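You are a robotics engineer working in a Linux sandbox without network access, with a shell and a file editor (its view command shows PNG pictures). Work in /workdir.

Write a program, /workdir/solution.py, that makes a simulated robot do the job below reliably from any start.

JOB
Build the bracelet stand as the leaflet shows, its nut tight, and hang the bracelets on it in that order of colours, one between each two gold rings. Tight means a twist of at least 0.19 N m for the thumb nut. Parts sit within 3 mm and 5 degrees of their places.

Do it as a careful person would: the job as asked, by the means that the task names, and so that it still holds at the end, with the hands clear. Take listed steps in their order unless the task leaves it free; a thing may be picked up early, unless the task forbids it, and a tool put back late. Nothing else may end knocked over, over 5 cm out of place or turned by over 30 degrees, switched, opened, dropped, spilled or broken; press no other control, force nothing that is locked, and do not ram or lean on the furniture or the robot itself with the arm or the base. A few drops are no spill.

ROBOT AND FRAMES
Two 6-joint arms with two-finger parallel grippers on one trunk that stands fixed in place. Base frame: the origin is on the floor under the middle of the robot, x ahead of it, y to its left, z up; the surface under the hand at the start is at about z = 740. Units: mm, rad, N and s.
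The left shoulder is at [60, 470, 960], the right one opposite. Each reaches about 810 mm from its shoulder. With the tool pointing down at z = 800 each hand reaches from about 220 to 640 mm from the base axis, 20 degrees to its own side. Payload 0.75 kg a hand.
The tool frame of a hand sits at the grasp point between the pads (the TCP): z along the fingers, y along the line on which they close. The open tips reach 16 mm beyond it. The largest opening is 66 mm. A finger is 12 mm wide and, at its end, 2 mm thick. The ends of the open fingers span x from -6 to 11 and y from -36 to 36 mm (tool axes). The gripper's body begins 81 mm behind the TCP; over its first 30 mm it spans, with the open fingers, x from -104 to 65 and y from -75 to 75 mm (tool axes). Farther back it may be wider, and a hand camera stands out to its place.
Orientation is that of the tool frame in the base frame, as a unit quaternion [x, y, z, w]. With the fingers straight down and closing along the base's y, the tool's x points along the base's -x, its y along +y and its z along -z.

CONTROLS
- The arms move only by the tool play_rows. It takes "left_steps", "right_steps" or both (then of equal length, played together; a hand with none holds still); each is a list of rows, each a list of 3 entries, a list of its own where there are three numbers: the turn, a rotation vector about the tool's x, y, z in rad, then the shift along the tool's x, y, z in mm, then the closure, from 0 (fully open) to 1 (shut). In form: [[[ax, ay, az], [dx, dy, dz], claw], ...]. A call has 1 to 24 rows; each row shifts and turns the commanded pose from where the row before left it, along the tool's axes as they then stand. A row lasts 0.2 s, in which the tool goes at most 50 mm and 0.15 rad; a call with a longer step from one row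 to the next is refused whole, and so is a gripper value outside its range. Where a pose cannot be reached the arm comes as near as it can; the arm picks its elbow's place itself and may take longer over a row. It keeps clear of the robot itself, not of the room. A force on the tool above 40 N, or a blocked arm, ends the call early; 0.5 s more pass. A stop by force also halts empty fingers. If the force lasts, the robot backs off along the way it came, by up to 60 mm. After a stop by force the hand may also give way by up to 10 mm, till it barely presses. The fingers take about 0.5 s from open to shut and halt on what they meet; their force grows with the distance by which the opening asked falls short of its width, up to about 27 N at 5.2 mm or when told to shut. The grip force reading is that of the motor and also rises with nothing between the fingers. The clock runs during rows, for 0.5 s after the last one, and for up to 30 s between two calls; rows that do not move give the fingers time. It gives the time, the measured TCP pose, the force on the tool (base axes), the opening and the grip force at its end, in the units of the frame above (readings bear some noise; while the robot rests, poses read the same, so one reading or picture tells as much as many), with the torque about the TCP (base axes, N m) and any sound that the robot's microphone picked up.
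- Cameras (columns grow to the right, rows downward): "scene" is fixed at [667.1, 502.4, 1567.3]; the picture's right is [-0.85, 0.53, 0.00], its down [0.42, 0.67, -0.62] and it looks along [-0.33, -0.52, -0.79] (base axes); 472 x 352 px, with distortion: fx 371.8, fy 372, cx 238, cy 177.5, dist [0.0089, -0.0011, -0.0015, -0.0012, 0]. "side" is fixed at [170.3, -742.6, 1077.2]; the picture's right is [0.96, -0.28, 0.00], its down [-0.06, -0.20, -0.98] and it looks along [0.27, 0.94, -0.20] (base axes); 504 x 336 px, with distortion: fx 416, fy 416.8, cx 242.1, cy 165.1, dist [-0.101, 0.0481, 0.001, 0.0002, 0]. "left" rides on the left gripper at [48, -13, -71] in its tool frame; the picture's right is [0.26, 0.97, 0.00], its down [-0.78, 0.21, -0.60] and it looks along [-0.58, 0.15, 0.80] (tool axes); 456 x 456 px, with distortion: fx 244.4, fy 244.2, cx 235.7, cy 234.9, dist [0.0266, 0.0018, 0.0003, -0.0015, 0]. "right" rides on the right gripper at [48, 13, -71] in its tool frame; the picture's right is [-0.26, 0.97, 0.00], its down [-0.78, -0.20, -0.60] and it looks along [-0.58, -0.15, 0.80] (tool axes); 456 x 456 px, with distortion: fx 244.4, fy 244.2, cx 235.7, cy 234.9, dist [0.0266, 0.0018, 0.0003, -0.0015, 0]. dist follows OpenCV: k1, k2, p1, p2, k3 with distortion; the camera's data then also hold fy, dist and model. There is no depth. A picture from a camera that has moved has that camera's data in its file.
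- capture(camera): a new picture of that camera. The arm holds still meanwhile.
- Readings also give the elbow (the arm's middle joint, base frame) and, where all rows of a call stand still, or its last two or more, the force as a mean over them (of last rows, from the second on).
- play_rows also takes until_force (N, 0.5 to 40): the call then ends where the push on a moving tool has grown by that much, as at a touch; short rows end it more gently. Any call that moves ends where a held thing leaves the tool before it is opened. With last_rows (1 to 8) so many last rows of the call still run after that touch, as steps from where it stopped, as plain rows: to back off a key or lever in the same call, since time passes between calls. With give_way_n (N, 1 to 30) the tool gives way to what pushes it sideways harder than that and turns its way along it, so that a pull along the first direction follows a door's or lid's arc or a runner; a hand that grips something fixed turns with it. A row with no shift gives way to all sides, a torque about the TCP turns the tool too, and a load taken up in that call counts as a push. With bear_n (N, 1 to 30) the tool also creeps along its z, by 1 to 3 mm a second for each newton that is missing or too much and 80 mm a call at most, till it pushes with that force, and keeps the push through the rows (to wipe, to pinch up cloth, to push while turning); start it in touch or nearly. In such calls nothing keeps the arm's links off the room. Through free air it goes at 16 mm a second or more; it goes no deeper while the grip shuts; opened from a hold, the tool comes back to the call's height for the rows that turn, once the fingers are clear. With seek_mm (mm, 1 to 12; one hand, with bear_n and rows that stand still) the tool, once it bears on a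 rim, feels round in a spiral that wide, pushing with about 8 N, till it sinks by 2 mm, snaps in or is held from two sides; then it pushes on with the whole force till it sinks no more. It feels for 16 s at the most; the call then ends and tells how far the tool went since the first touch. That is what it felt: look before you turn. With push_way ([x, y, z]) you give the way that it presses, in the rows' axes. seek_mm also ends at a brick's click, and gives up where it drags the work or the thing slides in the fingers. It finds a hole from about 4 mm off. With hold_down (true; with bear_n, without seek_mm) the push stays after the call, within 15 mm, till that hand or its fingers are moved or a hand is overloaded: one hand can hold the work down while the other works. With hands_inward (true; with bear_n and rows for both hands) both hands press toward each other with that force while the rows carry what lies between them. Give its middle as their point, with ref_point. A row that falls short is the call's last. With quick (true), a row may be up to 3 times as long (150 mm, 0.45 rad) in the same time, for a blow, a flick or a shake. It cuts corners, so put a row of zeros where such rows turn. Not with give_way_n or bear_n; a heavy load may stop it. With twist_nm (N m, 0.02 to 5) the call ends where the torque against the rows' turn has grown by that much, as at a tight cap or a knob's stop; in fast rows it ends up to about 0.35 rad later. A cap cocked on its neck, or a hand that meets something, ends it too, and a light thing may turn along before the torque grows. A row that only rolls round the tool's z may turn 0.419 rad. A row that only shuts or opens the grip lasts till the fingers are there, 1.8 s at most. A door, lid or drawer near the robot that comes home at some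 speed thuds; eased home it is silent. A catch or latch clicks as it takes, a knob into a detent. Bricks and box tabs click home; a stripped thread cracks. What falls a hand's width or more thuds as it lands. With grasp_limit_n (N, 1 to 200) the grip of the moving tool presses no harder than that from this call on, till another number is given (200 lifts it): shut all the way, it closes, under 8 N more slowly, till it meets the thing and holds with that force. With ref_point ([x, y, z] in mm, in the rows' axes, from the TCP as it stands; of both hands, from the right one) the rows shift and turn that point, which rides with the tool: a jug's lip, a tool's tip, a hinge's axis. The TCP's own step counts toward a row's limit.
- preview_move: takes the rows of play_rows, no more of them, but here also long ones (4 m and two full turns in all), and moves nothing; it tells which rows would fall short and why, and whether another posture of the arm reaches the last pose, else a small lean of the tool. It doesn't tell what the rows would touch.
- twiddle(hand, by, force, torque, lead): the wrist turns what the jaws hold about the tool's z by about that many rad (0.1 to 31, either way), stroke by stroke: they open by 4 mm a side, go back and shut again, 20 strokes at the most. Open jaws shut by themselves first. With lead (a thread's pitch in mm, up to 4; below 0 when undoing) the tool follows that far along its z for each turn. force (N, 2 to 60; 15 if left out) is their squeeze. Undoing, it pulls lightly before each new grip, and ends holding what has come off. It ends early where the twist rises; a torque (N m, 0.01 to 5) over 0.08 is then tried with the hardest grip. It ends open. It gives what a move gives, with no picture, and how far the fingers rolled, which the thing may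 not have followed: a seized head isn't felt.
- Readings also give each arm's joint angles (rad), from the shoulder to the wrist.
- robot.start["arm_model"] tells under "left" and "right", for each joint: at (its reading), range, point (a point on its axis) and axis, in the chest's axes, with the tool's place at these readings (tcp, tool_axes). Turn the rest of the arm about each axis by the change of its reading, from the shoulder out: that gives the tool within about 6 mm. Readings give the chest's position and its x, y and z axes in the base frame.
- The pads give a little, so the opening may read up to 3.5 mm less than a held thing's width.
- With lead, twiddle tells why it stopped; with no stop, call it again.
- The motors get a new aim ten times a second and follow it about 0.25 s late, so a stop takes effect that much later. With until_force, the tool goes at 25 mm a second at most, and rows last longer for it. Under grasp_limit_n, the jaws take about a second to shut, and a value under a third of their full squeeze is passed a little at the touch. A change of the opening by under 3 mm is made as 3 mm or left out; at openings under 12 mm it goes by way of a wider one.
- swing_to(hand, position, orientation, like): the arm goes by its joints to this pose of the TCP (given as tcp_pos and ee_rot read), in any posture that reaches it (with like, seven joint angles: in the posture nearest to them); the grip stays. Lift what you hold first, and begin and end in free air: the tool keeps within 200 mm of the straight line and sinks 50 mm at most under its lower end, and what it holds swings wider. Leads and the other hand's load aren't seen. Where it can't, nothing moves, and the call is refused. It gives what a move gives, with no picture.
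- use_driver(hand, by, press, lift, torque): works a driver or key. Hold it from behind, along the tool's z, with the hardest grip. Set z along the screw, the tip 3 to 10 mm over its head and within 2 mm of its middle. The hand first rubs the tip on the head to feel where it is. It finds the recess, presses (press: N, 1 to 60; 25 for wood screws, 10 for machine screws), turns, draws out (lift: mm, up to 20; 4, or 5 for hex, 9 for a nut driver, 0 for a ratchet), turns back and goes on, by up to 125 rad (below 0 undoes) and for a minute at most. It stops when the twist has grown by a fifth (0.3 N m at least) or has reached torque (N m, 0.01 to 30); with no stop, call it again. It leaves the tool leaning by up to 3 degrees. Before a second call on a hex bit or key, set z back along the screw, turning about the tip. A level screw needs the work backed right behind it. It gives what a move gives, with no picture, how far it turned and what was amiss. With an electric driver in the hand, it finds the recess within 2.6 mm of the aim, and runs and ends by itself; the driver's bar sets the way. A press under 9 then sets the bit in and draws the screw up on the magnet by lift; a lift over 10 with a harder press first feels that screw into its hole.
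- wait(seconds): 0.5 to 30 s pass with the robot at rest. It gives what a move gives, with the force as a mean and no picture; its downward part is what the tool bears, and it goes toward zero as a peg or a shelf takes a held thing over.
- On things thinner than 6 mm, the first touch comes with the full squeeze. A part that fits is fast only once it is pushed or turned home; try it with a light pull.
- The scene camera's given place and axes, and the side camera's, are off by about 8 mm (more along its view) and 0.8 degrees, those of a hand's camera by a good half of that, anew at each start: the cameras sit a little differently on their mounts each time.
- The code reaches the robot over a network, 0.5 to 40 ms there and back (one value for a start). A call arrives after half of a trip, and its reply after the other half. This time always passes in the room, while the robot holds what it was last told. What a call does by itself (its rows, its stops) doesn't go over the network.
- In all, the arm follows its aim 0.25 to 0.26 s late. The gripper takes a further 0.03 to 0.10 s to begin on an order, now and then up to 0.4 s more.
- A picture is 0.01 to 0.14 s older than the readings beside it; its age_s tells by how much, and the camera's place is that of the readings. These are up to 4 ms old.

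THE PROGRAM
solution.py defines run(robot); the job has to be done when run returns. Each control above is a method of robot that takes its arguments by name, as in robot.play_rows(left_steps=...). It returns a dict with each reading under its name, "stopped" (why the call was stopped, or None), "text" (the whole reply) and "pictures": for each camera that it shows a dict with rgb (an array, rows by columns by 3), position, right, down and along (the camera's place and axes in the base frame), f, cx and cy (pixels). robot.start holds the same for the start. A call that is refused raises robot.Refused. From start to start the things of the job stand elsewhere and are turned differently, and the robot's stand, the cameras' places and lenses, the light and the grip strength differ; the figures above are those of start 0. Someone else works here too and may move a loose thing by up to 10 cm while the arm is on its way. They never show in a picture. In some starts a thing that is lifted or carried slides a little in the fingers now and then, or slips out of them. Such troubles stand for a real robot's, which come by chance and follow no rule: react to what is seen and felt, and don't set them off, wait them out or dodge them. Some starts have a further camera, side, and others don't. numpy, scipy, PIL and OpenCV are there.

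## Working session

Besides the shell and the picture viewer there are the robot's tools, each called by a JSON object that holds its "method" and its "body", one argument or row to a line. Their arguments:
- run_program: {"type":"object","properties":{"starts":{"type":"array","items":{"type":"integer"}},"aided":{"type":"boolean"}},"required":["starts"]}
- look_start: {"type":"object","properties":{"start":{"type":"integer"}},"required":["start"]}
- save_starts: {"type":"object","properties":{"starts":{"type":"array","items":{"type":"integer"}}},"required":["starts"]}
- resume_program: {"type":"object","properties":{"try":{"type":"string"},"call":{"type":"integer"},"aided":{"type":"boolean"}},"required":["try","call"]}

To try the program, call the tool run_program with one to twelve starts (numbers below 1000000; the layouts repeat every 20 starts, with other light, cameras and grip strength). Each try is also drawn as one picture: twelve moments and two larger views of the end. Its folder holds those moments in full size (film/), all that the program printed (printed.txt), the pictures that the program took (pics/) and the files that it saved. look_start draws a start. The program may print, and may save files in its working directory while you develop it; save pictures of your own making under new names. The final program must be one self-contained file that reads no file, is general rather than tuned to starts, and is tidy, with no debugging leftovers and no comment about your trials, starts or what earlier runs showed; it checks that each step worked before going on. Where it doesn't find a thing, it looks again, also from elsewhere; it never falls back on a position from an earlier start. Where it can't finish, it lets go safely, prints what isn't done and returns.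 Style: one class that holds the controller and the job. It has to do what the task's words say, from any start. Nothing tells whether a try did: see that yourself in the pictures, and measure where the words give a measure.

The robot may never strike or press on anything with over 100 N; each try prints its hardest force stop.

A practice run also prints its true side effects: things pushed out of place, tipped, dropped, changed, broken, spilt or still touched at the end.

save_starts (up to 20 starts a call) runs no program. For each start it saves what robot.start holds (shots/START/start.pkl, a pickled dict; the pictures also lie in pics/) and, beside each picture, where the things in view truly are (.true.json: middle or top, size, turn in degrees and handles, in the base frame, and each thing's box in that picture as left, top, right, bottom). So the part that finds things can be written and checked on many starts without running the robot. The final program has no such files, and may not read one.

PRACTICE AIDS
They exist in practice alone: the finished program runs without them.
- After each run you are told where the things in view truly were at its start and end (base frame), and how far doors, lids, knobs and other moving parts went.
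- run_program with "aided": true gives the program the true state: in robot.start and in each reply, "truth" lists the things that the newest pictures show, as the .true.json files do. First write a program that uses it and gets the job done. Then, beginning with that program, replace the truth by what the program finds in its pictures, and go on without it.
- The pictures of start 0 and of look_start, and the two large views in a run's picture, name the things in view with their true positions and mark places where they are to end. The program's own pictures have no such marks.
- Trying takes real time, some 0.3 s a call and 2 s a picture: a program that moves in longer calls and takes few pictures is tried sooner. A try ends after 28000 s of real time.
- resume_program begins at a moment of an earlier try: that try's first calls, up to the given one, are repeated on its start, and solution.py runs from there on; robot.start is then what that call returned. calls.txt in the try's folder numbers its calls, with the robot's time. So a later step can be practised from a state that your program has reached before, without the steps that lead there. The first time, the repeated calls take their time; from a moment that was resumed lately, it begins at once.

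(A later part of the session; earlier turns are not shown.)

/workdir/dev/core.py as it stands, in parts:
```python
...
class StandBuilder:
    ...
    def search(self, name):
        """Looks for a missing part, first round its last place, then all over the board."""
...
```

```bash
cd /workdir && cat src/e_hands.py src/d_find.py; cat dev/x_st.py 2>/dev/null || find . -name x_st.py | xargs cat; cat dev/me.py; du -sh runs
```

```text
    # ------------------------------------------------------------ choosing how to hold

    def merit(self, hand, tools, opening, solids):
        """Rates tool poses by the room and the reach that they leave. Below 5 it gets tight."""
        postures = [joint_angles(hand, tool) for tool in tools]
        if any(q is None for q in postures) or abs(np.diff(postures, axis=0)).max(initial=0) > 3:
            return -np.inf
        worst = 16.
        for tool, q in zip(tools, postures):
            worst = min(worst, 606 - stretch(hand, tool), 2 + 80 * spare_angle(q),
                        *self.gaps(hand, q, solids, opening) * (2.2, 2.2, 1, 1))
            if worst < -2:
                return -np.inf
        slant = np.arccos(-tools[0][2, 2]) / DEG
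        awkward = abs(slant - 55) / 15 + abs(postures[0][3:] - EASY_WRIST).sum() / 3
        return worst + 2 * min(worst - 5, 0) - awkward

    def best_turn(self, hand, name, tool, width):
        """How a part held with the tool so is best turned on its course: the merit and the turn."""
        base, solids = self.where(ONTO[name]), self.obstacles(hand, but=(name,), postures=())
        if name in BAYS and abs(tool[1, 2]) > 0.5:
            return -np.inf, None

        def rate(turned):
            tools = [base @ at @ turned @ tool for at in COURSES[name]]
            return self.merit(hand, tools + [behind(tools[-1], 45)], width + 10, solids)

        return max(((rate(turned), turned) for turned in SYMMETRIES[name]), key=itemgetter(0))

    def best_taking(self, name, at, prospects, lift=45, postures=(), leans=(0,)):
        """The best way to take a part that is at a pose: its merit, the hand and the hold.

        The prospects give each hand's and hold's merit for what comes after. The other arm counts
        only in the postures given. If the tool leans sideways, the part turns as the fingers shut.
        After several mishaps, chance has a say, so that other holds get their turn."""
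        best = (-np.inf, None, None)
        for (hand, after), angle in product(prospects.items(), leans):
            solids = self.obstacles(hand, but=(name,), postures=postures)
            lean = pose(PINCH, turn(angle * DEG, 0, 0)) @ pose(-PINCH)
            for (way, prospect), symmetry in product(zip(HOLDS[name], after), SYMMETRIES[name]):
                cost = way.cost + abs(angle) / 4 + 4 * len(self.troubles[1:]) * self.random.random()
                if max(prospect, 16 - DETOUR) - cost > best[0]:
                    tool = at @ symmetry @ way.tool @ lean
                    tools = [tool, behind(tool, 26), behind(tool, 55), raised(tool, lift)]
                    merit = self.merit(hand, tools, way.opening, solids)
                    merit = max(min(merit, prospect) + merit / 10, merit - DETOUR) - cost
                    if merit > best[0] and self.merit(hand, [tool], way.width, solids) > -np.inf:
                        best = merit, hand, SimpleNamespace(tool=inverse(at) @ tool, lean=lean,
                                                            width=way.width, opening=way.opening)
        return best

    def prospects(self, name, hands=HANDS):
        """For each hand, how well each hold suits a part's course."""
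        return {hand: [self.best_turn(hand, name, way.tool, way.width)[0] for way in HOLDS[name]]
                for hand in hands}

    # ------------------------------------------------------------ taking and placing

    def tool_for(self, name, at):
        """The tool pose that brings a held part to a pose."""
        return at @ inverse(self.value[name])

    def offset(self, name, at):
        """How far a part's origin is from that of a pose on its course."""
        return self.relative(name, ONTO[name])[0][:3, 3] - at[:3, 3]

    def progress(self, name):
        """The number of the next pose on a part's course, once it is on its mate; else 0."""
        course = COURSES[name][:-1] if name in BAYS else COURSES[name]
        mouth = 2 if name in BAYS else MOUTHS[name][0]
        aside = 12 if name in BAYS else 4 if self.parent[name] in HANDS else 8
        along = unit(course[1][:3, 3] - course[0][:3, 3])
        beyond = self.offset(name, course[mouth])
        if beyond @ along < 2 or norm(np.cross(beyond, along)) > aside:
            return 0
        return sum(self.offset(name, at) @ along > 0 for at in course[:-1])

    def watch(self, name, slack=0.5, hands=HANDS):
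        """Looks at a part with each hand. If they can see its place, it has to be there."""
        seen = [self.look(hand, name, slack=slack)[name] for hand in hands]
        if False in seen and True not in seen:
            raise lost(name)

    def close_in(self, hand, name, goal, within=1.5):
        """Corrects by sight till the tool is at the pose that the function goal gives."""
        for _ in range(3):
            self.look(hand, name)
            if norm(between(self.where(hand), goal())[:3]) < within:
                return
            self.move(hand, goal(), step=3)

    def take(self, hand, name, way):
        """Brings the fingers round a part, shuts them and checks that they hold it."""
        def ready(distance=0):
            return behind(self.where(name) @ way.tool, distance)

        self.set_opening(hand, way.opening)
        self.travel(hand, ready(55))
        for distance in (26, 0):
            self.watch(name, 3 if distance else 1, [hand])
            solids = self.obstacles(hand, but=(name,))
            if self.merit(hand, [ready(), ready(26)], way.opening, solids) < -25:
                raise RuntimeError(f'there is no room to take the {name}')
            self.move(hand, ready(distance + 24), ready(distance), step=8 if distance else 5)
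        self.close_in(hand, name, ready)
        self.set_opening(hand, 0)
        if not way.width - 5 < self.width(hand) < way.width + 2:
            raise RuntimeError(f'the fingers missed the {name}')
        self.shake_up(hand)
        self.touching[hand] = True
        self.attach(name, hand)
        self.value[name] = way.lean @ self.value[name]
        self.loosen(name, spread(1, 160 / SHAPES[name].size))
        self.look(hand, name)

    def release(self, hand, name, onto):
        self.attach(name, onto)
        self.set_opening(hand, self.width(hand) + 20)
        self.shake_up(hand)
        self.loosen(name, spread(1, 120 / SHAPES[name].size))

    def withdraw(self, hand):
        """Draws a hand back along its fingers, as far as the joints allow."""
        goals = [behind(self.where(hand), distance) for distance in (45, 35, 25, 15)]
        within = (goal for goal in goals if joint_angles(hand, goal) is not None)
        self.move(hand, next(within, goals[-1]), step=8)

    def pick_up(self, name):
        """Takes a part from where it lies. In a tight spot the hand lifts less, or also leans."""
        at = self.relative(name, 'board')[0]
        if name in GOLDEN and at[2, 3] < 12 and at[2, 2] > 0.7:
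            self.inspect(name)
        prospects, options = self.prospects(name), []
        for lift, leans in ((45, [0]), (12, [0]), (12, [10, -10, 20, -20])):
            lift = 0.1 if self.progress(name) else lift
            best = self.best_taking(name, self.where(name), prospects, lift, leans=leans)
            options.append((*best, lift))
            if best[0] > -DETOUR:
                break
        merit, hand, way, lift = max(options, key=itemgetter(0))
        if merit == -np.inf:
            raise RuntimeError(f'the {name} lies where no hand can take it')
        self.say('PICK', name, hand, round(merit, 1), (self.where(name) @ way.tool)[:3, 2] * 10, self.P(name, 'board'))
        self.park(OTHER[hand])
        self.take(hand, name, way)
        self.move(hand, raised(self.where(hand), lift), step=5)
        self.look(hand, name, slack=3)

    def hand_over(self, name):
        """Passes a part to the other hand, holding it out so that it can be taken well."""
        giver, taker = self.parent[name], OTHER[self.parent[name]]
        side, prospects, offers = SIDE[giver], self.prospects(name, [taker]), []
        place = self.site[0, 3] - 65, 45 * side, self.site[2, 3] + 288
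        for roll, yaw, pitch in product((0, 90, -90, 45, -45, 160), (90, 45), (65, 90, 35)):
            tool = pose(place, tool_axes(-yaw * side, pitch, roll * side))
            q = joint_angles(giver, tool)
            if q is not None and spare_angle(q) > 0.1:
                merit = self.best_taking(name, tool @ self.value[name], prospects, 0, [q])[0]
                offers.append((merit, tool))
                if merit > 4:
                    break
        self.park(taker)
        self.travel(giver, max(offers, key=itemgetter(0))[1])
        self.look(giver, name, slack=3)
        merit, _, way = self.best_taking(name, self.where(name), prospects, 0, [self.joints(giver)])
        if way is None:
            raise RuntimeError(f'the {name} cannot be handed over')
        self.say('OVER', name, round(merit, 1), len(offers), (self.where(name) @ way.tool)[:3, 2] * 10)
        self.take(taker, name, way)
        self.set_opening(giver, self.width(giver) + 20)
        self.withdraw(giver)
        self.park(giver)
        self.look(taker, name, slack=3)

    def free_places(self, name, solids):
        """Random poses in which a part can rest on the board, well clear of the solids."""
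        board, points = self.where('board'), SHAPES[name].points
        for x, y, yaw in self.random.uniform(-1, 1, (6000, 3)) * (120, 270, 180):
            at = pose((x, y, 0)) @ spun(yaw) @ self.random.choice(SYMMETRIES[name])
            at = board @ raised(at, -apply(at, points)[:, 2].min())
            if gap(apply(raised(at, 17), points), solids) > 16:
                yield at

    def put_down(self, name):
        """Lays a part where it can be taken again in a way that suits its course. Tells whether
        there is such a place."""
        hand, prospects, board = self.parent[name], self.prospects(name), self.where('board')
        solids, options = self.obstacles(hand, but=(name,), postures=()), []
        for at in self.free_places(name, solids):
            tool = self.tool_for(name, raised(at, 2.5))
            tools = [tool, raised(tool, 30), behind(tool, 45)]
            if self.merit(hand, tools, self.width(hand) + 20, solids) > 2:
                options.append((self.best_taking(name, at, prospects)[0], inverse(board) @ at))
                if options[-1][0] > 7 - len(options) / 8 or len(options) > 150:
                    break
        if not options:
            return False
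        rest = max(options, key=itemgetter(0))[1]
        self.say('PUT', name, max(options, key=itemgetter(0))[0], rest[:3, 3])
        self.travel(hand, self.tool_for(name, board @ raised(rest, 30)))
        for height in (8, 0):
            self.look(hand, name)
            goal = self.tool_for(name, self.where('board') @ raised(rest, height))
            self.move(hand, goal, step=4, free=height > 0)
        self.release(hand, name, 'board')
        self.withdraw(hand)
        self.look(hand, name, slack=3)
        return True

    def fetch(self, name):
        """Gets a part into a hand that can bring it to its place.

        Gives that hand, and a function that tells the tool's pose for a pose on the course."""
        for least in (3, -4, -8, -8):
            if self.parent[name] not in HANDS:
                self.pick_up(name)
            hand = self.parent[name]
            if self.progress(name):
                now = self.relative(name, ONTO[name])[0]
                angles = [norm(between(spin, now)[3:]) for spin in SYMMETRIES[name]]
                merit, turned = np.inf, SYMMETRIES[name][np.argmin(angles)]
            else:
                tool = inverse(self.value[name])
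                merit, turned = self.best_turn(hand, name, tool, self.width(hand))
            self.say('TURN', name, hand, round(merit, 1), 'width', self.width(hand))
            if merit > least:
                return hand, lambda at: self.tool_for(name, self.where(ONTO[name]) @ at @ turned)
            if name not in GOLDEN or not self.put_down(name):
                self.hand_over(name)
        raise RuntimeError(f'no hand can bring the {name} to its place')

    # ------------------------------------------------------------ finding

    def discover(self, pictures, name, parent, guesses, least):
        """Tries a thing at each guess, a pose with its covariance, and keeps the best of those that
        most pictures show with a share above least. If there is none, nothing changes."""
        before, options = self.memory(), []
        self.dbg = []
        for guess, doubt in guesses:
            self.add(name, guess, doubt, parent, SHAPES[name])
            fits = [(picture, self.fit(picture, name, 0)) for picture in pictures]
            fits = [(picture, fit) for picture, fit in fits if fit]
            good = [(picture, fit) for picture, fit in fits if fit.share > least and fit.count > 16]
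            self.dbg.append((round(float(sum(f.share * f.count ** 0.3 for _, f in fits)), 2), [round(float(f.share), 2) for _, f in fits], guess[:3, 3].round().tolist(), guess[:3, 2].round(1).tolist()))
            if 2 * len(good) > len(pictures):
                rating = sum(fit.share * fit.count ** 0.3 for _, fit in fits)
                options.append((rating, guess, doubt, *good[0]))
        self.recall(before)
        self.dbg.sort(reverse=True)
        if options:
            _, guess, doubt, picture, fit = max(options, key=itemgetter(0))
            self.add(name, guess, 4 * doubt, parent, SHAPES[name])
            self.take_in(picture, name, fit)
            for picture in pictures:
                self.track(picture, name)
        self.say('FOUND' if options else 'NOT FOUND', name, self.P(name, parent) if options else '', self.dbg[:2])
        return bool(options)

    def find_base(self, name, near):
        """Looks for the board or the foot round a pose, ever wider, with each camera in turn."""
        if name == 'board':
            spacing, doubt = 50, spread((35, 35, 1), (0.05, 0.05, 3))
        else:
            spacing, doubt = 33, spread((20, 20, 0.2), (0.1, 0.1, 10))
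        sweeps = (100, [0]), (200, [0, -10, 10]), (100, [-20, 20, -30, 30, -50, 50])
        for camera, (reach, yaws) in product(('scene',) + HANDS, sweeps):
            steps = range(-reach, reach + 1, spacing)
            guesses = [(near @ pose((x, y, 0)) @ spun(yaw), doubt)
                       for x, y, yaw in product(steps, steps, yaws)]
            if self.discover([self.capture(camera)], name, self.parent.get(name), guesses, 0.55):
                return
            self.clear_off()
        raise RuntimeError(f'the {name} is nowhere to be seen')

    def shown(self, picture, points):
        """The pixels of those points on the board that nothing known hides in a picture."""
        camera, points = self.where(picture['camera']), apply(self.where('board'), points)
        seen = apply(inverse(camera), points)
        covered = hidden(camera[:3, 3], points, self.screen(None, picture['camera']))
        return project(picture, seen[in_view(picture, seen) & ~covered])

    def gold_spots(self, picture):
        """The places on and round the board where a picture shows gold, or the white glare on a
        small shiny face, that is nothing known."""
        x, y = np.mgrid[-200:200:3., -420:420:3.]
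        z = np.interp(board_edge(x, y), (0, 25), (13, 1))
        camera = self.where(picture['camera'])
        places = apply(self.where('board'), np.stack([x, y, z], -1))
        seen = apply(inverse(camera), places)
        pixels = project(picture, seen)
        white = pick(picture['rgb'].min(2), pixels)
        glare = cv2.morphologyEx(white, cv2.MORPH_TOPHAT, np.ones((15, 15))) > 90
        gold = (pick(np.float32(goldness(picture)), pixels) + glare / 2) * in_view(picture, seen)
        some = gold > 0.1
        solids = self.screen(None, picture['camera'], margin=3)
        gold[some] *= ~hidden(camera[:3, 3], places[some], solids)
        gold[abs(board_edge(x, y)) < 7] *= 0.5
        gold = cv2.GaussianBlur(gold, (0, 0), 3.5)
        peaks = np.argwhere((gold == cv2.dilate(gold, np.ones((9, 9)))) & (gold > 0.12))
        return [(x[i, j], y[i, j]) for i, j in sorted(peaks, key=lambda ij: -gold[tuple(ij)])[:4]]

    def spot(self, picture, name, least=0.45):
        """Looks for the sleeve or the nut in a picture. Tells whether it is there."""
        self.shapes.pop(name, None)
        half, yaws = (16, range(0, 90, 18)) if name == 'sleeve' else (11, [0])
        guesses = [guess for x, y in self.gold_spots(picture)
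                   for guess in resting_poses(x, y, half, yaws)]
        found = self.discover([picture], name, 'board', guesses, least)
        if found and self.value[name][2, 2] > np.cos(2 * DEG):
            self.lying.add(name)
        elif found:
            self.lying.discard(name)
        return found

    def scan(self, x, y):
        """Looks down on a place on the board with the nearer hand. Tells whether it can."""
        hand = 'left' if y >= 0 else 'right'
        target = apply(self.where('board'), corners(around(x, 55), around(y, 90), (30, 30))[::2])
        if abs(y) < 120:
            self.park(OTHER[hand])
        if not self.view(hand, target, -15 * SIDE[hand], 70, 260, but=self.shapes):
            return False
        self.look(hand)
        return True

    def keepsake(self, picture, label):
        """A hand camera's picture for later use. Its camera stays behind over the board, under the
        label, and a mask leaves out the fingers and the edges of what is known."""
        camera, unknown = picture['camera'], np.ones(picture['rgb'].shape[:2], np.float32)
        for name in self.shapes:
            at = self.relative(name, camera)[0]
            points = self.visible_contour(picture, name, at)[0]
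            for pixel in np.rint(project(picture, apply(at, points))).astype(int):
                cv2.circle(unknown, pixel, 4, 0, cv2.FILLED)
        for thing, at in self.arm(self.parent[camera])[:2]:
            points = apply(inverse(self.where(camera)) @ at, thing.points[thing.points[:, 2] > -40])
            cv2.fillConvexPoly(unknown, cv2.convexHull(np.int32(project(picture, points))), 0)
        self.add(label, np.eye(4), 0, camera)
        self.attach(label, 'board')
        kept = dict(picture, camera=label, eye=self.value[label], unknown=unknown)
        kept.pop('strength', None)
        return kept

    def look_round(self, target, distance, sights):
        """Pictures of target points on the board along several lines of sight (heading and dip)."""
        hand, pictures = 'left' if target[:, 1].mean() > 0 else 'right', []
        self.park(OTHER[hand])
        for heading, dip in sights:
            if self.view(hand, apply(self.where('board'), target), -heading * SIDE[hand], dip,
                         distance, but=self.shapes):
                self.look(hand)
                pictures.append(self.keepsake(self.picture, f'view {len(pictures)}'))
        self.park(hand)
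        return pictures

    def usual_places(self, name):
        """The poses on the board at which a part is kept or mounted, as far as they are free."""
        mate = self.relative(ONTO[name], 'board')[0]
        if name not in BAYS:
            kept = [pose(ON_BOARD[name])] if name in ON_BOARD else []
            return kept + [mate @ at @ spun(yaw)
                           for at, yaw in product(COURSES[name][2:], range(-30, 46, 15))]
        hung = [mate @ pose((0, y * np.sign(BAYS[name]), HANGING)) for y in range(31, 128, 8)]
        taken = [self.relative(other, 'board')[0] for other in BAYS if other in self.shapes]
        return [at for at in SLOTS + hung if all(norm((at - other)[:3, 3]) > 14 for other in taken)]

    def colouring(self, picture, name, at):
        """How well a picture's colours suit a missing part at a pose on the board, from 0 to 1."""
        thing = SHAPES[name]
        pixels = self.shown(picture, apply(at, thing.beads if name in BAYS else thing.points * 0.9))
        return pick(likeness(picture, name), pixels[None]).mean() if len(pixels) else 0

    def plausible(self, pictures, name, at):
        """Whether a missing part at a pose on the board rests on something and has its colour."""
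        points = apply(at, SHAPES[name].points)
        solids = gather([(thing, self.relative(other, 'board')[0], 0)
                         for other, thing in self.shapes.items()])
        afloat = min(gap(points, solids), points[:, 2].min() - TABLE)
        if afloat > 5.5 or afloat < -5.5 and name not in BAYS:
            return False
        colourings = (self.colouring(picture, name, at) for picture in pictures)
        return name in ('post', 'bar') or max(colourings) > 0.3

    def candidates(self, pictures, name, place, scatter):
        """The plausible poses of a missing part round a place on the board, the best first."""
        poses = hunt(name, pictures, place, scatter, self.random) if pictures else []
        return [at for at in poses if self.plausible(pictures, name, at)]

    def glimpse(self, name, place):
        """The likeliest pose of a missing part round a place on the board, from afar, or None."""
        area = corners(around(place[0], 85), around(place[1], 100), (20, 20))
        pictures = self.look_round(area, 320, ((10, 75), (80, 55), (-5, 45)))
        poses = self.candidates(pictures, name, place, 65)
        doubt = spread(2, 160 / SHAPES[name].size)
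        guesses = [(at, doubt) for at in poses + self.usual_places(name)]
        if not self.discover(pictures, name, 'board', guesses, 0.42):
            return poses[0] if poses else None
        self.shapes.pop(name)
        return self.value[name]

    def confirm(self, name, at):
        """Looks closely whether a part is near a pose on the board, and which way round."""
        thing = SHAPES[name]
        box = apply(at, corners(*zip(thing.points.min(0), thing.points.max(0))))
        pictures = self.look_round(box, 115 + 0.7 * thing.size, ((10, 65), (70, 45), (25, 25)))
        poses = [at] + self.candidates(pictures, name, box[:, :2].mean(0), 18)[:1]
        guesses = [(some @ turned, spread(2, 160 / thing.size))
                   for some in poses for turned in lookalikes(thing)]
        return self.discover(pictures, name, 'board', guesses, 0.44 if name in GOLDEN else 0.48)

    def search(self, name):
        """Looks for a missing part, first round its last place, then all over the board."""
        self.shapes.pop(name, None)
        last = self.relative(name, 'board')[0][:2, 3] if name in self.value else np.zeros(2)
        if name in self.lying and self.scan(*last) and self.spot(self.picture, name):
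            return
        self.lying.discard(name)
        for place in [last] + sorted(SURVEY, key=lambda xy: norm(xy - last)):
            at = self.glimpse(name, np.array(place))
            if at is not None and self.confirm(name, at):
                return
        raise RuntimeError(f'the {name} is nowhere to be seen')

    def refit(self, name):
        """Searches the latest picture widely for how a part has slid or rolled in the fingers."""
        lever = adjoint(inverse(self.value[name]) @ pose(PINCH))
        doubt, twist = self.leeway(name, 3) + spread(1, 1), lever[:, 3 if name == 'bar' else 4]
        guesses = [(self.value[name] @ motion(twist * angle), doubt)
                   for angle in np.linspace(-0.5, 0.5, 41)]
        return self.discover([self.picture], name, self.parent[name], guesses, 0.45)

    def inspect(self, name):
        """Takes a closer look at how a small part lies."""
        place = self.where(name)[:3, 3]
        hand = 'left' if self.value[name][1, 3] > -40 else 'right'
        self.park(OTHER[hand])
        if self.view(hand, place + corners(14, 14, (8, 8)), -30 * SIDE[hand], 55, 150, but=(name,)):
            self.look(hand)
            if not self.spot(self.picture, name):
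                self.search(name)

    def slot_colour(self, slot):
        """The colour of the bracelet in a slot, as the latest picture shows it, or None."""
        ring = circle(RING_RADIUS, 1, 0, 60)
        pixels = self.shown(self.picture, ring[ring[:, 2] > 5] + slot[:3, 3])
        if len(pixels) < 12:
            return None
        return np.median(pick(self.picture['rgb'], pixels[None])[0], axis=0)

    def survey(self, _):
        """Finds the board and everything on it, and gets to know the arms on the way."""
        for hand in HANDS:
            self.find_fingers(self.capture(hand))
        self.find_base('board', self.site)
        self.site = self.where('board')
        for name, place in ON_BOARD.items():
            self.add(name, pose(place), spread((1, 1, 0.2), (0.3, 0.3, 1)), 'board', SHAPES[name])
        for name, slot in zip(BAYS, SLOTS):
            self.add(name, slot, RACKED, 'board', SHAPES[name])
        for hand in HANDS:
            self.park(hand)
            self.look(hand)
            self.find_fingers(self.picture)
        for name in BAYS:
            self.shapes.pop(name)
        colours = [[] for _ in SLOTS]
        for count, place in enumerate(SURVEY + SECOND_SURVEY):
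            missing = [name for name in GOLDEN if name not in self.shapes]
            if count >= 4 and not missing and all(colours):
                break
            if self.scan(*place):
                self.find_fingers(self.picture)
                for name in missing:
                    self.spot(self.picture, name, 0.52 if name == 'sleeve' else 0.45)
                for colour, seen in zip(map(self.slot_colour, SLOTS), colours):
                    if colour is not None:
                        seen.append(colour)
        self.site = self.where('board')
        if not all(colours):
            raise RuntimeError('the bracelets cannot all be seen')
        hues = np.array([hue(np.median(seen, axis=0)) for seen in colours])
        self.say('HUES', hues.round())
        misfit = hue_gap(hues[:, None], list(HUES.values()))
        for slot, index in zip(SLOTS, linear_sum_assignment(misfit ** 2)[1]):
            name = list(HUES)[index]
            self.add(name, slot, RACKED, 'board', SHAPES[name])
def run(robot):
    b=Debug(robot); h='left'; st=robot.start
    m0=inverse(pose(st[h+'_tcp_pos'],Rotation.from_quat(st[h+'_ee_rot']).as_matrix()))@camera_pose(st['pictures'][h])
    T=camera_pose({"position": [505.3, 8.4, 1002.0], "right": [-0.1862, 0.9496, -0.2525], "down": [-0.0105, 0.255, 0.9669], "along": [0.9824, 0.1827, -0.0375]})@inverse(m0)
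    b.site=pose((535,35,752)); b.park('right')
    def rep(tag,goal):
        e=b.moves[-1][2]; q=b.read_joints(h)
        print(tag,'s %.1f %.1f aim %.1f'%(stretch(h,goal),stretch(h,b.read_pose(h)),stretch(h,b.aim[h])),'e',(e*1000).round().astype(int)[1:3],'d',chain(h,q)[0][:3,3]-chain(h,q-e)[0][:3,3],'lag',(b.lag_at(h,q,0)*1000).round()[1:3],((b.lag_at(h,q,-1)-b.lag_at(h,q,0))*1000).round()[1:3])
    for dx in (-15,0,6):
        b.travel(h,pose((600,260,900),tool_axes(-68,48)))
        g=pose((dx,0,0))@T
        try:
            b.travel(h,g); rep('T',g)
            for z in (-15,-19,-23.5,-19,0,-15):
                b.move(h,raised(g,z),step=5); rep(z,raised(g,z))
        except RuntimeError as e: print(e)
import re,glob,sys,numpy as np
out=[]
for f in sorted(sum([glob.glob('/workdir/runs/%s*/log.txt'%p) for p in sys.argv[1:]],[])):
    stage=''
    for l in open(f):
        m=re.match(r'\[ *([\d.]+)\] +move (.) (\d+) \[(.*?)\] e \[(.*?)\] \[(.*?)\] F (.*)',l)
        if m:
            p,e,d=(np.array(m[k].split(),float) for k in (4,5,6)); out.append((np.linalg.norm(d),f.split('/')[-2],m[1],m[2],int(m[3]),p,e,d,stage))
        elif 'pic' not in l and 'TEXT' not in l: stage=l[9:24].strip()
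n=np.array([o[0] for o in out]); short=np.array([o[4]<14 for o in out])
print(len(n),np.percentile(n[short],[50,90,99,99.9]).round(1),np.percentile(n[~short],[50,90,99,99.9]).round(1))
np.set_printoptions(suppress=True)
for o in sorted([o for o in out if o[4]<14],key=lambda o:-o[0])[:22]: print(*o[1:])
print()
for o in sorted([o for o in out if o[4]>=14],key=lambda o:-o[0])[:10]: print(*o[1:])
1.7G	runs
```

```bash
cd /workdir && ls runs | wc -l; ls runs/*/log.txt | wc -l; cat > dev/pk.py <<'E'
import re,glob,sys,numpy as np
mouth={'post':0,'sleeve':143,'bar':193,'nut':38}
rows={k:[] for k in mouth}
for f in sorted(glob.glob('/workdir/runs/*/log.txt')):
    run=f.split('/')[-2]
    if int(run[:3])<int(sys.argv[1]): continue
    L=[l for l in open(f) if ' PECK ' in l or ' SEAT ' in l or ' LEFT ' in l or 'TROUBLE' in l]
    for i,l in enumerate(L):
        m=re.search(r'PECK (\w+) \[(.*?)\]',l)
        if m:
            v=np.array(m[2].replace(',',' ').split(),float)
            nxt=L[i+1].strip()[9:75] if i+1<len(L) else ''
            rows[m[1]].append((round(v[2]-mouth[m[1]],1),run,v[:2].round(1).tolist(),nxt))
for k,r in rows.items():
    print(k,len(r),sorted(float(x[0]) for x in r))
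    for x in sorted(r):
        if -3.9<x[0]<-1.0: print('   ',*x)
E
python dev/pk.py 25
```

```text
157
90
post 96 [-20.0, -7.7, -7.6, -7.5, -7.1, -6.8, -6.8, -6.4, -6.4, -6.3, -6.2, -6.1, -6.1, -6.1, -6.0, -5.9, -5.8, -5.8, -5.7, -5.7, -5.7, -5.7, -5.6, -5.6, -5.4, -5.4, -5.4, -5.3, -5.3, -5.3, -5.3, -5.2, -5.1, -4.9, -4.9, -4.8, -4.8, -4.7, -4.7, -4.7, -4.6, -4.4, -4.4, -4.2, -4.1, -3.9, -3.9, -3.7, -3.6, -3.4, -3.4, -3.2, -3.2, -3.2, -2.9, -2.8, -2.6, -2.4, -2.4, -2.2, -2.2, -2.1, -2.1, -1.9, -1.7, -1.7, -1.6, -1.4, -1.2, -1.0, -0.9, -0.9, -0.9, -0.8, -0.8, -0.8, -0.8, -0.7, -0.7, -0.6, -0.6, -0.5, -0.4, -0.4, -0.4, -0.4, -0.4, -0.4, -0.3, -0.2, -0.2, 0.0, 0.3, 3.8, 6.0, 7.4]
    -3.7 057_start81 [-0.6, -0.1] SEAT post [-0.31, 0.11, -18.58, -0.98, 1.16, -0.26]
    -3.6 042_start6 [0.1, 0.6] SEAT post [-0.16, 0.96, -19.22, 0.22, -0.06, 90.01]
    -3.4 038_start28 [0.2, 0.8] SEAT post [-0.31, -0.03, -19.21, -0.81, 0.34, 0.22]
    -3.4 049_start61 [-0.9, 0.1] SEAT post [-0.94, 0.24, -18.01, -1.29, 0.73, -0.09]
    -3.2 057_start75 [0.2, 0.2] SEAT post [-0.22, 0.01, -19.35, -1.28, 0.39, 0.31]
    -3.2 057_start87 [-0.2, 0.6] SEAT post [-0.29, -0.25, -16.94, -1.43, 1.18, 0.37]
    -3.2 059_start91 [0.6, 0.9] SEAT post [0.09, 0.88, -20.21, 0.04, 0.09, -0.25]
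    -2.9 030_start0 [0.3, 1.4] SEAT post [0.49, 1.32, -18.3, 0.01, 0.04, 0.18]
    -2.8 041_start46 [0.6, 0.4] SEAT post [-0.23, 0.11, -20.58, 0.11, 0.14, 89.87]
    -2.6 057_start83 [0.4, 0.4] SEAT post [-0.01, 0.56, -20.34, 0.16, 0.15, 0.06]
    -2.4 042_start3 [-0.6, 0.3] SEAT post [-0.54, 0.22, -20.17, 0.17, 0.11, -0.01]
    -2.4 059_start96 [0.5, -0.5] SEAT post [0.42, -0.04, -1.3, -4.44, 3.66, -0.42]
    -2.2 038_start36 [0.4, 0.4] PECK post [0.52, 0.13, -4.65, -0.09, 0.07, -0.23]
    -2.2 042_start2 [0.4, 0.5] PECK post [0.21, -0.18, -5.63, 0.9, 0.08, -0.3]
    -2.1 042_start2 [0.2, -0.0] PECK post [0.4, 0.47, -2.16, 0.14, 0.13, -0.42]
    -2.1 042_start3 [-0.0, 0.1] PECK post [-0.55, 0.26, -2.43, 0.14, 0.04, -0.01]
    -1.9 049_start58 [0.3, 0.9] PECK post [-0.33, 0.38, -6.27, 0.04, 0.12, -0.04]
    -1.7 034_start1 [-0.1, 0.4] PECK post [-0.69, -0.28, -7.11, 0.25, -0.51, 0.08]
    -1.7 034_start1 [1.1, 1.1] PECK post [-0.11, 0.36, -1.67, 0.09, -0.36, 0.23]
    -1.6 041_start46 [1.2, 0.5] PECK post [0.62, 0.41, -2.85, 0.13, -0.18, 89.71]
    -1.4 057_start84 [0.7, 0.6] PECK post [0.07, 0.96, -5.75, -0.48, 0.21, -0.59]
    -1.2 038_start22 [0.5, 0.8] PECK post [-0.16, 0.66, -5.34, -0.07, -0.02, -0.2]
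sleeve 65 [-8.1, -6.9, -6.4, -6.4, -6.4, -6.1, -6.0, -6.0, -5.9, -5.8, -5.6, -5.5, -5.4, -5.4, -5.2, -5.2, -5.1, -4.9, -4.9, -4.9, -4.8, -4.7, -4.7, -4.7, -4.6, -4.5, -4.4, -4.2, -4.1, -3.9, -3.8, -3.8, -3.8, -3.7, -3.7, -3.6, -3.5, -3.4, -3.4, -3.4, -3.4, -3.2, -3.1, -3.0, -2.9, -2.8, -2.8, -2.5, -2.5, -2.3, -2.3, -1.9, -1.5, -1.0, -0.2, 0.9, 0.9, 1.1, 1.2, 1.2, 1.2, 1.4, 1.4, 1.6, 1.8]
    -3.8 049_start57 [-0.9, -0.4] SEAT sleeve [0.33, -0.47, 28.73, -0.16, -0.38, -90.17]
    -3.8 057_start86 [0.4, -0.4] TROUBLE sleeve a place is out of reach ['mount:1941', 'lower:1921'
    -3.8 059_start91 [-0.3, 0.1] SEAT sleeve [-0.07, -0.48, 28.48, 0.36, -0.57, -179.62]
    -3.7 041_start48 [-0.1, -0.3] SEAT sleeve [-0.23, -0.44, 28.86, -1.49, -1.33, 90.41]
    -3.7 057_start83 [0.3, -0.1] SEAT sleeve [0.04, -0.71, 29.11, 0.12, 0.22, 89.55]
    -3.6 042_start3 [-0.2, -0.5] SEAT sleeve [0.53, -0.44, 28.58, 0.56, -179.85, -0.29]
    -3.5 049_start54 [-0.2, 0.1] SEAT sleeve [0.11, -1.01, 28.31, -0.39, -0.11, 0.06]
    -3.4 044_start0 [0.2, -0.4] SEAT sleeve [0.44, -0.45, 27.93, 179.56, 0.45, 0.02]
    -3.4 049_start52 [-0.0, 0.2] SEAT sleeve [0.25, -0.62, 28.58, -0.26, -0.2, -90.1]
    -3.4 049_start55 [0.4, -0.5] SEAT sleeve [0.93, -0.54, 28.62, -0.18, -0.02, -0.85]
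    -3.4 049_start56 [-0.1, 0.1] SEAT sleeve [-0.14, -0.28, 28.63, 0.4, 1.72, -90.54]
    -3.2 030_start3 [0.5, 0.0] SEAT sleeve [0.13, -1.11, 29.7, -0.35, -0.35, 86.9]
    -3.1 057_start80 [0.0, -0.3] SEAT sleeve [-0.16, -0.03, 28.57, -179.93, 0.94, 0.09]
    -3.0 057_start82 [-0.1, 0.0] SEAT sleeve [0.53, -0.35, 27.59, -0.21, -0.14, 89.72]
    -2.9 038_start25 [-0.5, -0.6] SEAT sleeve [0.6, -0.43, 30.57, -0.32, -0.24, 89.41]
    -2.8 034_start16 [-0.9, -1.1] TROUBLE sleeve a place is out of reach ['mount:1516', 'move:1007',
    -2.8 057_start75 [-0.1, 0.2] SEAT sleeve [1.16, -0.53, 27.72, -0.03, -0.32, -0.58]
    -2.5 057_start73 [0.2, 0.0] SEAT sleeve [0.77, -0.23, 28.73, 0.07, 0.05, -179.73]
    -2.5 057_start85 [0.2, -0.4] SEAT sleeve [-0.03, -0.42, 28.11, -0.24, -0.01, 89.91]
    -2.3 034_start3 [-0.2, 0.1] SEAT sleeve [1.16, -0.01, 30.41, 1.59, -0.54, 179.89]
    -2.3 038_start28 [-0.4, -0.4] SEAT sleeve [0.03, -0.77, 28.49, -0.1, -0.02, 89.72]
    -1.9 057_start82 [-0.2, -0.4] PECK sleeve [-0.1, 0.05, 140.0, -0.9, -0.31, 90.24]
    -1.5 057_start85 [-0.1, -0.8] PECK sleeve [1.73, 0.5, 143.92, -0.3, 0.48, 89.38]
bar 102 [-8.9, -8.4, -7.7, -7.6, -7.5, -7.0, -6.8, -6.6, -6.5, -6.5, -6.3, -6.3, -6.2, -5.8, -5.7, -5.7, -5.7, -5.6, -5.3, -5.2, -5.2, -5.1, -5.1, -5.1, -5.0, -4.9, -4.8, -4.8, -4.7, -4.6, -4.6, -4.5, -4.5, -4.4, -4.4, -4.1, -3.8, -3.8, -3.8, -3.8, -3.7, -3.3, -3.2, -3.1, -2.7, -2.3, -2.0, -1.2, -1.2, -1.1, -1.1, -1.1, -1.1, -1.1, -1.1, -1.0, -1.0, -1.0, -0.9, -0.8, -0.7, -0.7, -0.4, -0.3, -0.2, -0.2, -0.1, -0.1, -0.1, -0.1, 0.0, 0.0, 0.1, 0.1, 0.1, 0.1, 0.1, 0.2, 0.2, 0.2, 0.2, 0.2, 0.2, 0.3, 0.3, 0.3, 0.3, 0.3, 0.4, 0.4, 0.4, 0.4, 0.4, 0.4, 0.5, 0.5, 0.5, 1.1, 1.1, 1.1, 1.2, 1.3]
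    -3.8 030_start16 [-0.2, -0.5] SEAT bar [-0.11, -0.54, 155.85, -0.46, -0.13, -0.12]
    -3.8 049_start52 [-0.4, -0.2] SEAT bar [-0.1, 0.0, 155.63, -0.2, -0.17, 0.52]
    -3.8 049_start66 [0.2, 0.4] SEAT bar [-0.39, 0.51, 155.26, -0.13, -0.29, -0.47]
    -3.8 057_start78 [0.1, 0.2] SEAT bar [-0.14, -0.18, 155.7, -0.21, -0.29, -0.39]
    -3.7 049_start69 [-0.6, -0.4] SEAT bar [-0.1, 0.33, 155.7, 0.01, -0.39, -0.14]
    -3.3 038_start28 [-0.3, 0.4] SEAT bar [1.04, -1.5, 163.28, -0.74, -0.55, -0.0]
    -3.2 038_start22 [-0.1, 0.3] SEAT bar [0.82, -1.46, 155.56, 0.23, -0.0, 0.3]
    -3.1 038_start25 [-0.1, 0.2] SEAT bar [0.14, -0.07, 155.51, -0.68, -0.66, 0.03]
    -2.7 057_start86 [-1.7, -0.9] SEAT bar [-0.84, -0.09, 157.31, -0.59, -0.37, -0.25]
    -2.3 034_start1 [0.2, -0.0] SEAT bar [-0.28, 0.41, 156.4, -0.27, -0.12, 0.67]
    -2.0 038_start36 [0.8, 0.2] PECK bar [0.59, -0.2, 187.9, -0.28, 0.13, -0.1]
    -1.2 030_start1 [0.4, -1.2] TROUBLE bar the bar does not go in ['mount:1467', 'bring:1462', 'i
    -1.2 030_start1 [0.4, 0.0] PECK bar [1.14, -0.66, 191.87, -0.27, -0.14, 1.1]
    -1.1 030_start1 [-1.7, -0.8] PECK bar [0.44, -1.2, 191.83, -0.11, -0.13, 0.11]
    -1.1 030_start1 [-1.5, -2.1] PECK bar [-1.66, -0.75, 191.94, -0.21, -0.08, 0.33]
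    -1.1 030_start1 [-0.4, -1.5] PECK bar [-0.57, -0.78, 192.78, -0.33, -0.56, 0.21]
    -1.1 030_start1 [0.3, 0.3] PECK bar [0.41, 0.05, 192.89, -0.4, -0.37, 0.56]
    -1.1 030_start1 [0.6, -2.0] PECK bar [0.52, -1.43, 192.06, -0.29, 0.28, 0.53]
    -1.1 030_start1 [1.1, -0.7] PECK bar [1.39, -0.4, 191.98, -0.33, -0.32, -0.54]
nut 54 [-5.2, -4.5, -4.4, -4.4, -4.4, -4.4, -4.4, -4.3, -4.2, -4.2, -4.2, -4.2, -4.2, -4.2, -4.1, -4.1, -4.1, -4.1, -4.1, -4.1, -4.1, -4.1, -4.1, -4.1, -4.1, -4.0, -4.0, -4.0, -4.0, -4.0, -4.0, -4.0, -4.0, -4.0, -4.0, -4.0, -4.0, -3.9, -3.9, -3.9, -3.7, -2.7, -2.4, -2.2, -0.8, -0.7, -0.2, -0.1, -0.1, 0.0, 0.0, 0.1, 0.1, 0.5]
    -3.7 049_start57 [-2.3, 0.9] LEFT nut [0.03, 0.14, 33.37, 0.24, 1.1, 6.55]
    -2.7 034_start3 [-0.5, -1.3] LEFT nut [2.11, 1.53, 35.97, -0.38, -0.66, -24.9]
    -2.4 057_start84 [0.2, -0.1] LEFT nut [-0.29, -0.09, 33.68, -1.74, -0.25, 6.9]
    -2.2 057_start85 [-0.2, -0.1] LEFT nut [-0.01, 0.05, 33.61, 1.41, -1.46, 4.83]
```

```bash
cd /workdir && ls dev; cat dev/b.sh; grep -n "moves" -B8 -A8 dev/debug.py 2>/dev/null | head -120; ls runs/*/moves.pkl | wc -l
```

```text
at3.pkl
b.sh
carry.py
core.py
debug.py
drops.py
dry.py
dsum.py
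e1.py
e2.py
e3.py
e4.py
ed.py
f1.py
f2.py
f3.py
fg.py
fg2.py
fg3.py
final.py
fit0.py
fv.py
g1.py
g2.py
g3.py
g4.py
gl.py
gs.py
hunt.py
kin.py
lg.sh
me.py
mont.py
oor.py
pk.py
pm.py
prep.py
pv.py
rounds.py
rp.py
t1.py
t10.py
t11.py
t12.py
t13.py
t14.py
t15.py
t16.py
t17.py
t18.py
t19.py
t2.py
t3.py
t4.py
t5.py
t6.py
t7.py
t8.py
t9.py
vis0.py
x2.py
x_all.py
x_br.py
x_cap.py
x_clumsy.py
x_drop.py
x_full.py
x_go.py
x_nut.py
x_post.py
x_prev.py
x_r.py
x_res.py
x_sl.py
x_st.py
x_sv.py
x_tq.py
xlib.py
zones.py
zoom.py
#!/bin/sh
# b.sh experiment.py : builds solution.py from the sources, the debug class and an experiment
cd /workdir
cat src/a_*.py src/b_*.py src/c_*.py $(ls src/[d-y]_*.py 2>/dev/null) dev/debug.py > dev/core.py
[ -n "$1" ] && cat dev/core.py dev/$1 > solution.py
exit 0
16-class Counted:
17-    def __init__(s,robot): s.r=robot; s.start=robot.start; s.calls=0; s.Refused=robot.Refused
18-    def __getattr__(s,n):
19-        def f(**k):
20-            s.calls+=1; return getattr(s.r,n)(**k)
21-        return f
22-def resume(robot,path):
23-    st=pickle.load(open(os.path.dirname(path)+'/start.pkl','rb')); d=pickle.loads(zlib.decompress(open(path,'rb').read())); b=object.__new__(Debug); b.__dict__.update(d)
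24:    b.shapes={n:SHAPES[n] for n in d['names']}; b.fits=[]; b.pic=None; b.moves=[]; b.t0=time.process_time()
25-    b.robot=Counted(robot); b.robot.start=st; b.robot.calls=d['calls']
26-    print('resumed at',d['calls'],b.reading['clock'],robot.start.get('clock')); return b
27-class Debug(StandBuilder):
28-    loud=False; cap=3500; real=9000
29-    def mark(s,name):
30-        s.flush(); s.calls=s.robot.calls; s.say('MARK',name,'call',s.calls); open(name+'.mark','wb').write(zlib.compress(s.state()))
31-        if not os.path.exists('start.pkl'): pickle.dump(s.robot.start,open('start.pkl','wb'))
32-    def __init__(s,robot):
33-        if hasattr(robot,'Refused'): robot=Counted(robot)
34:        s.n=0; s.fits=[]; s.pic=None; s.truth={}; s.moves=[]; s.t0=time.process_time(); s.keep=True
35-        super().__init__(robot)
36-        for o in robot.start.get('truth',[]): s.truth[o['name']]=o
37-    def say(s,*a):
38-        s.note(*a)
39-        if s.loud or a[0] in ('LOST','TROUBLE'): print('[%6.1f]'%s.reading['clock'],*a)
40-    def note(s,*a): print('[%6.1f]'%s.reading['clock'],*a,file=open('log.txt','a'))
41-    def note_fit(s,picture,name,fit): s.fits.append((name,fit))
42:    def state(s): return pickle.dumps({k:v for k,v in s.__dict__.items() if k not in('robot','fits','pic','moves','shapes','reading','picture')}|{'troubles':[],'names':list(s.shapes),'reading':{k:v for k,v in s.reading.items() if k!='pictures'}})
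43-    def flush(s):
44-        if s.pic is not None:
45-            cv2.imwrite('o%03d.jpg'%s.n,overlay(s,s.pic,s.fits)[...,::-1],[cv2.IMWRITE_JPEG_QUALITY,60])
46-            s.note('  pic',s.n,s.pic['camera'][:5],' '.join('%s:%.2f/%d/%.0f,%.0f'%(n,f.share,f.count,getattr(f,'surprise',0),getattr(f,'surprise2',0)) for n,f in s.fits if f))
47-        s.pic=None; s.fits=[]
48-    def capture(s,camera):
49-        if s.reading['clock']>s.cap or time.time()-T0>s.real: raise Enough('cap')
50-        s.flush(); r=s.robot.capture(camera=camera); s.n+=1
--
58-        s.flush()
59-        try: super().play(hand,rows,**o)
60-        finally:
61-            t=s.reading['text']
62-            for line in t.split('\n'):
63-                if not line.startswith(('left_','right_','clock','chest','stops so far','left joints allow','right joints allow')): s.say('  TEXT',line)
64-    def follow(s,hand,path,**o):
65-        g=path[-1]-s.joint_error(hand,path[-1]); super().follow(hand,path,**o); q=s.read_joints(hand); e=q-g; d=chain(hand,q)[0][:3,3]-chain(hand,q-e)[0][:3,3]
66:        s.moves.append((hand,q,e,o)); s.note('  move',hand[0],len(path),s.where(hand)[:3,3].round(),'e',(e*1000).round(),d,'F',s.reading[hand+'_force']); return e
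67-    def P(s,n,base): return np.round(between(np.eye(4),s.relative(n,base)[0])/[1,1,1,DEG,DEG,DEG],2).tolist()
68-    def skew(s,n):
69-        a=s.relative(n,'bar')[0][:3,1]; a=a*np.sign(a[1]); return [round(float(-a[0]/DEG),1),round(float(a[2]/DEG),1)]
70-    def T(s,n=None):
71-        T=s.reading.get('truth') or getattr(s,'truths',[])
72-        if not T: return ''
73-        if n:
74-            o=min((o for o in T if o['name']=='bead bracelet'),key=lambda o:norm(o['centre']-s.where(n)[:3,3]),default={}); return 'true',o.get('centre'),o.get('yaw'),o.get('tilt'),s.truth.get('velvet bar',{}).get('yaw')
--
91-    b=Debug(robot)
92-    for h in HANDS: b.find_fingers(dict(robot.start['pictures'][h],camera=h+' camera'))
93-    b.capture('scene'); b.pic=None
94-    b.cheat(); return b
95-def trial(b,job):
96-    try: job(b)
97-    except Enough as e: print('enough',e)
98-    except Exception as e: print('FAILED',repr(e),[f.name+':'+str(f.lineno) for f in traceback.extract_tb(e.__traceback__)])
99:    b.flush(); pickle.dump(b.moves,open('moves.pkl','wb')); print('cpu',time.process_time()-b.t0)
100-def survey(b):
101-    B=b.where('board')
102-    for h in HANDS: b.look(h)
103-    for h in HANDS:
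104-        b.view(h,apply(B,[(20,100*SIDE[h],20)]),-35*SIDE[h],55,290)
105-        b.view(h,apply(B,[(60,30*SIDE[h],20)]),-45*SIDE[h],35,220)
106-        b.park(h)
107-def resume_snap(robot,path):
108-    calls=int([l for l in open(os.path.dirname(path)+'/calls.txt') if 'capture' in l][int(path[-7:-4])-1].split()[0])
109:    b,pic=restore(path); b.moves=[]; b.t0=time.process_time(); b.robot=Counted(robot); b.robot.start=pickle.load(open(os.path.dirname(path)+'/start.pkl','rb')); b.robot.calls=calls
110-    print('resumed at',calls,b.reading['clock'],robot.start.get('clock')); return b
59
```

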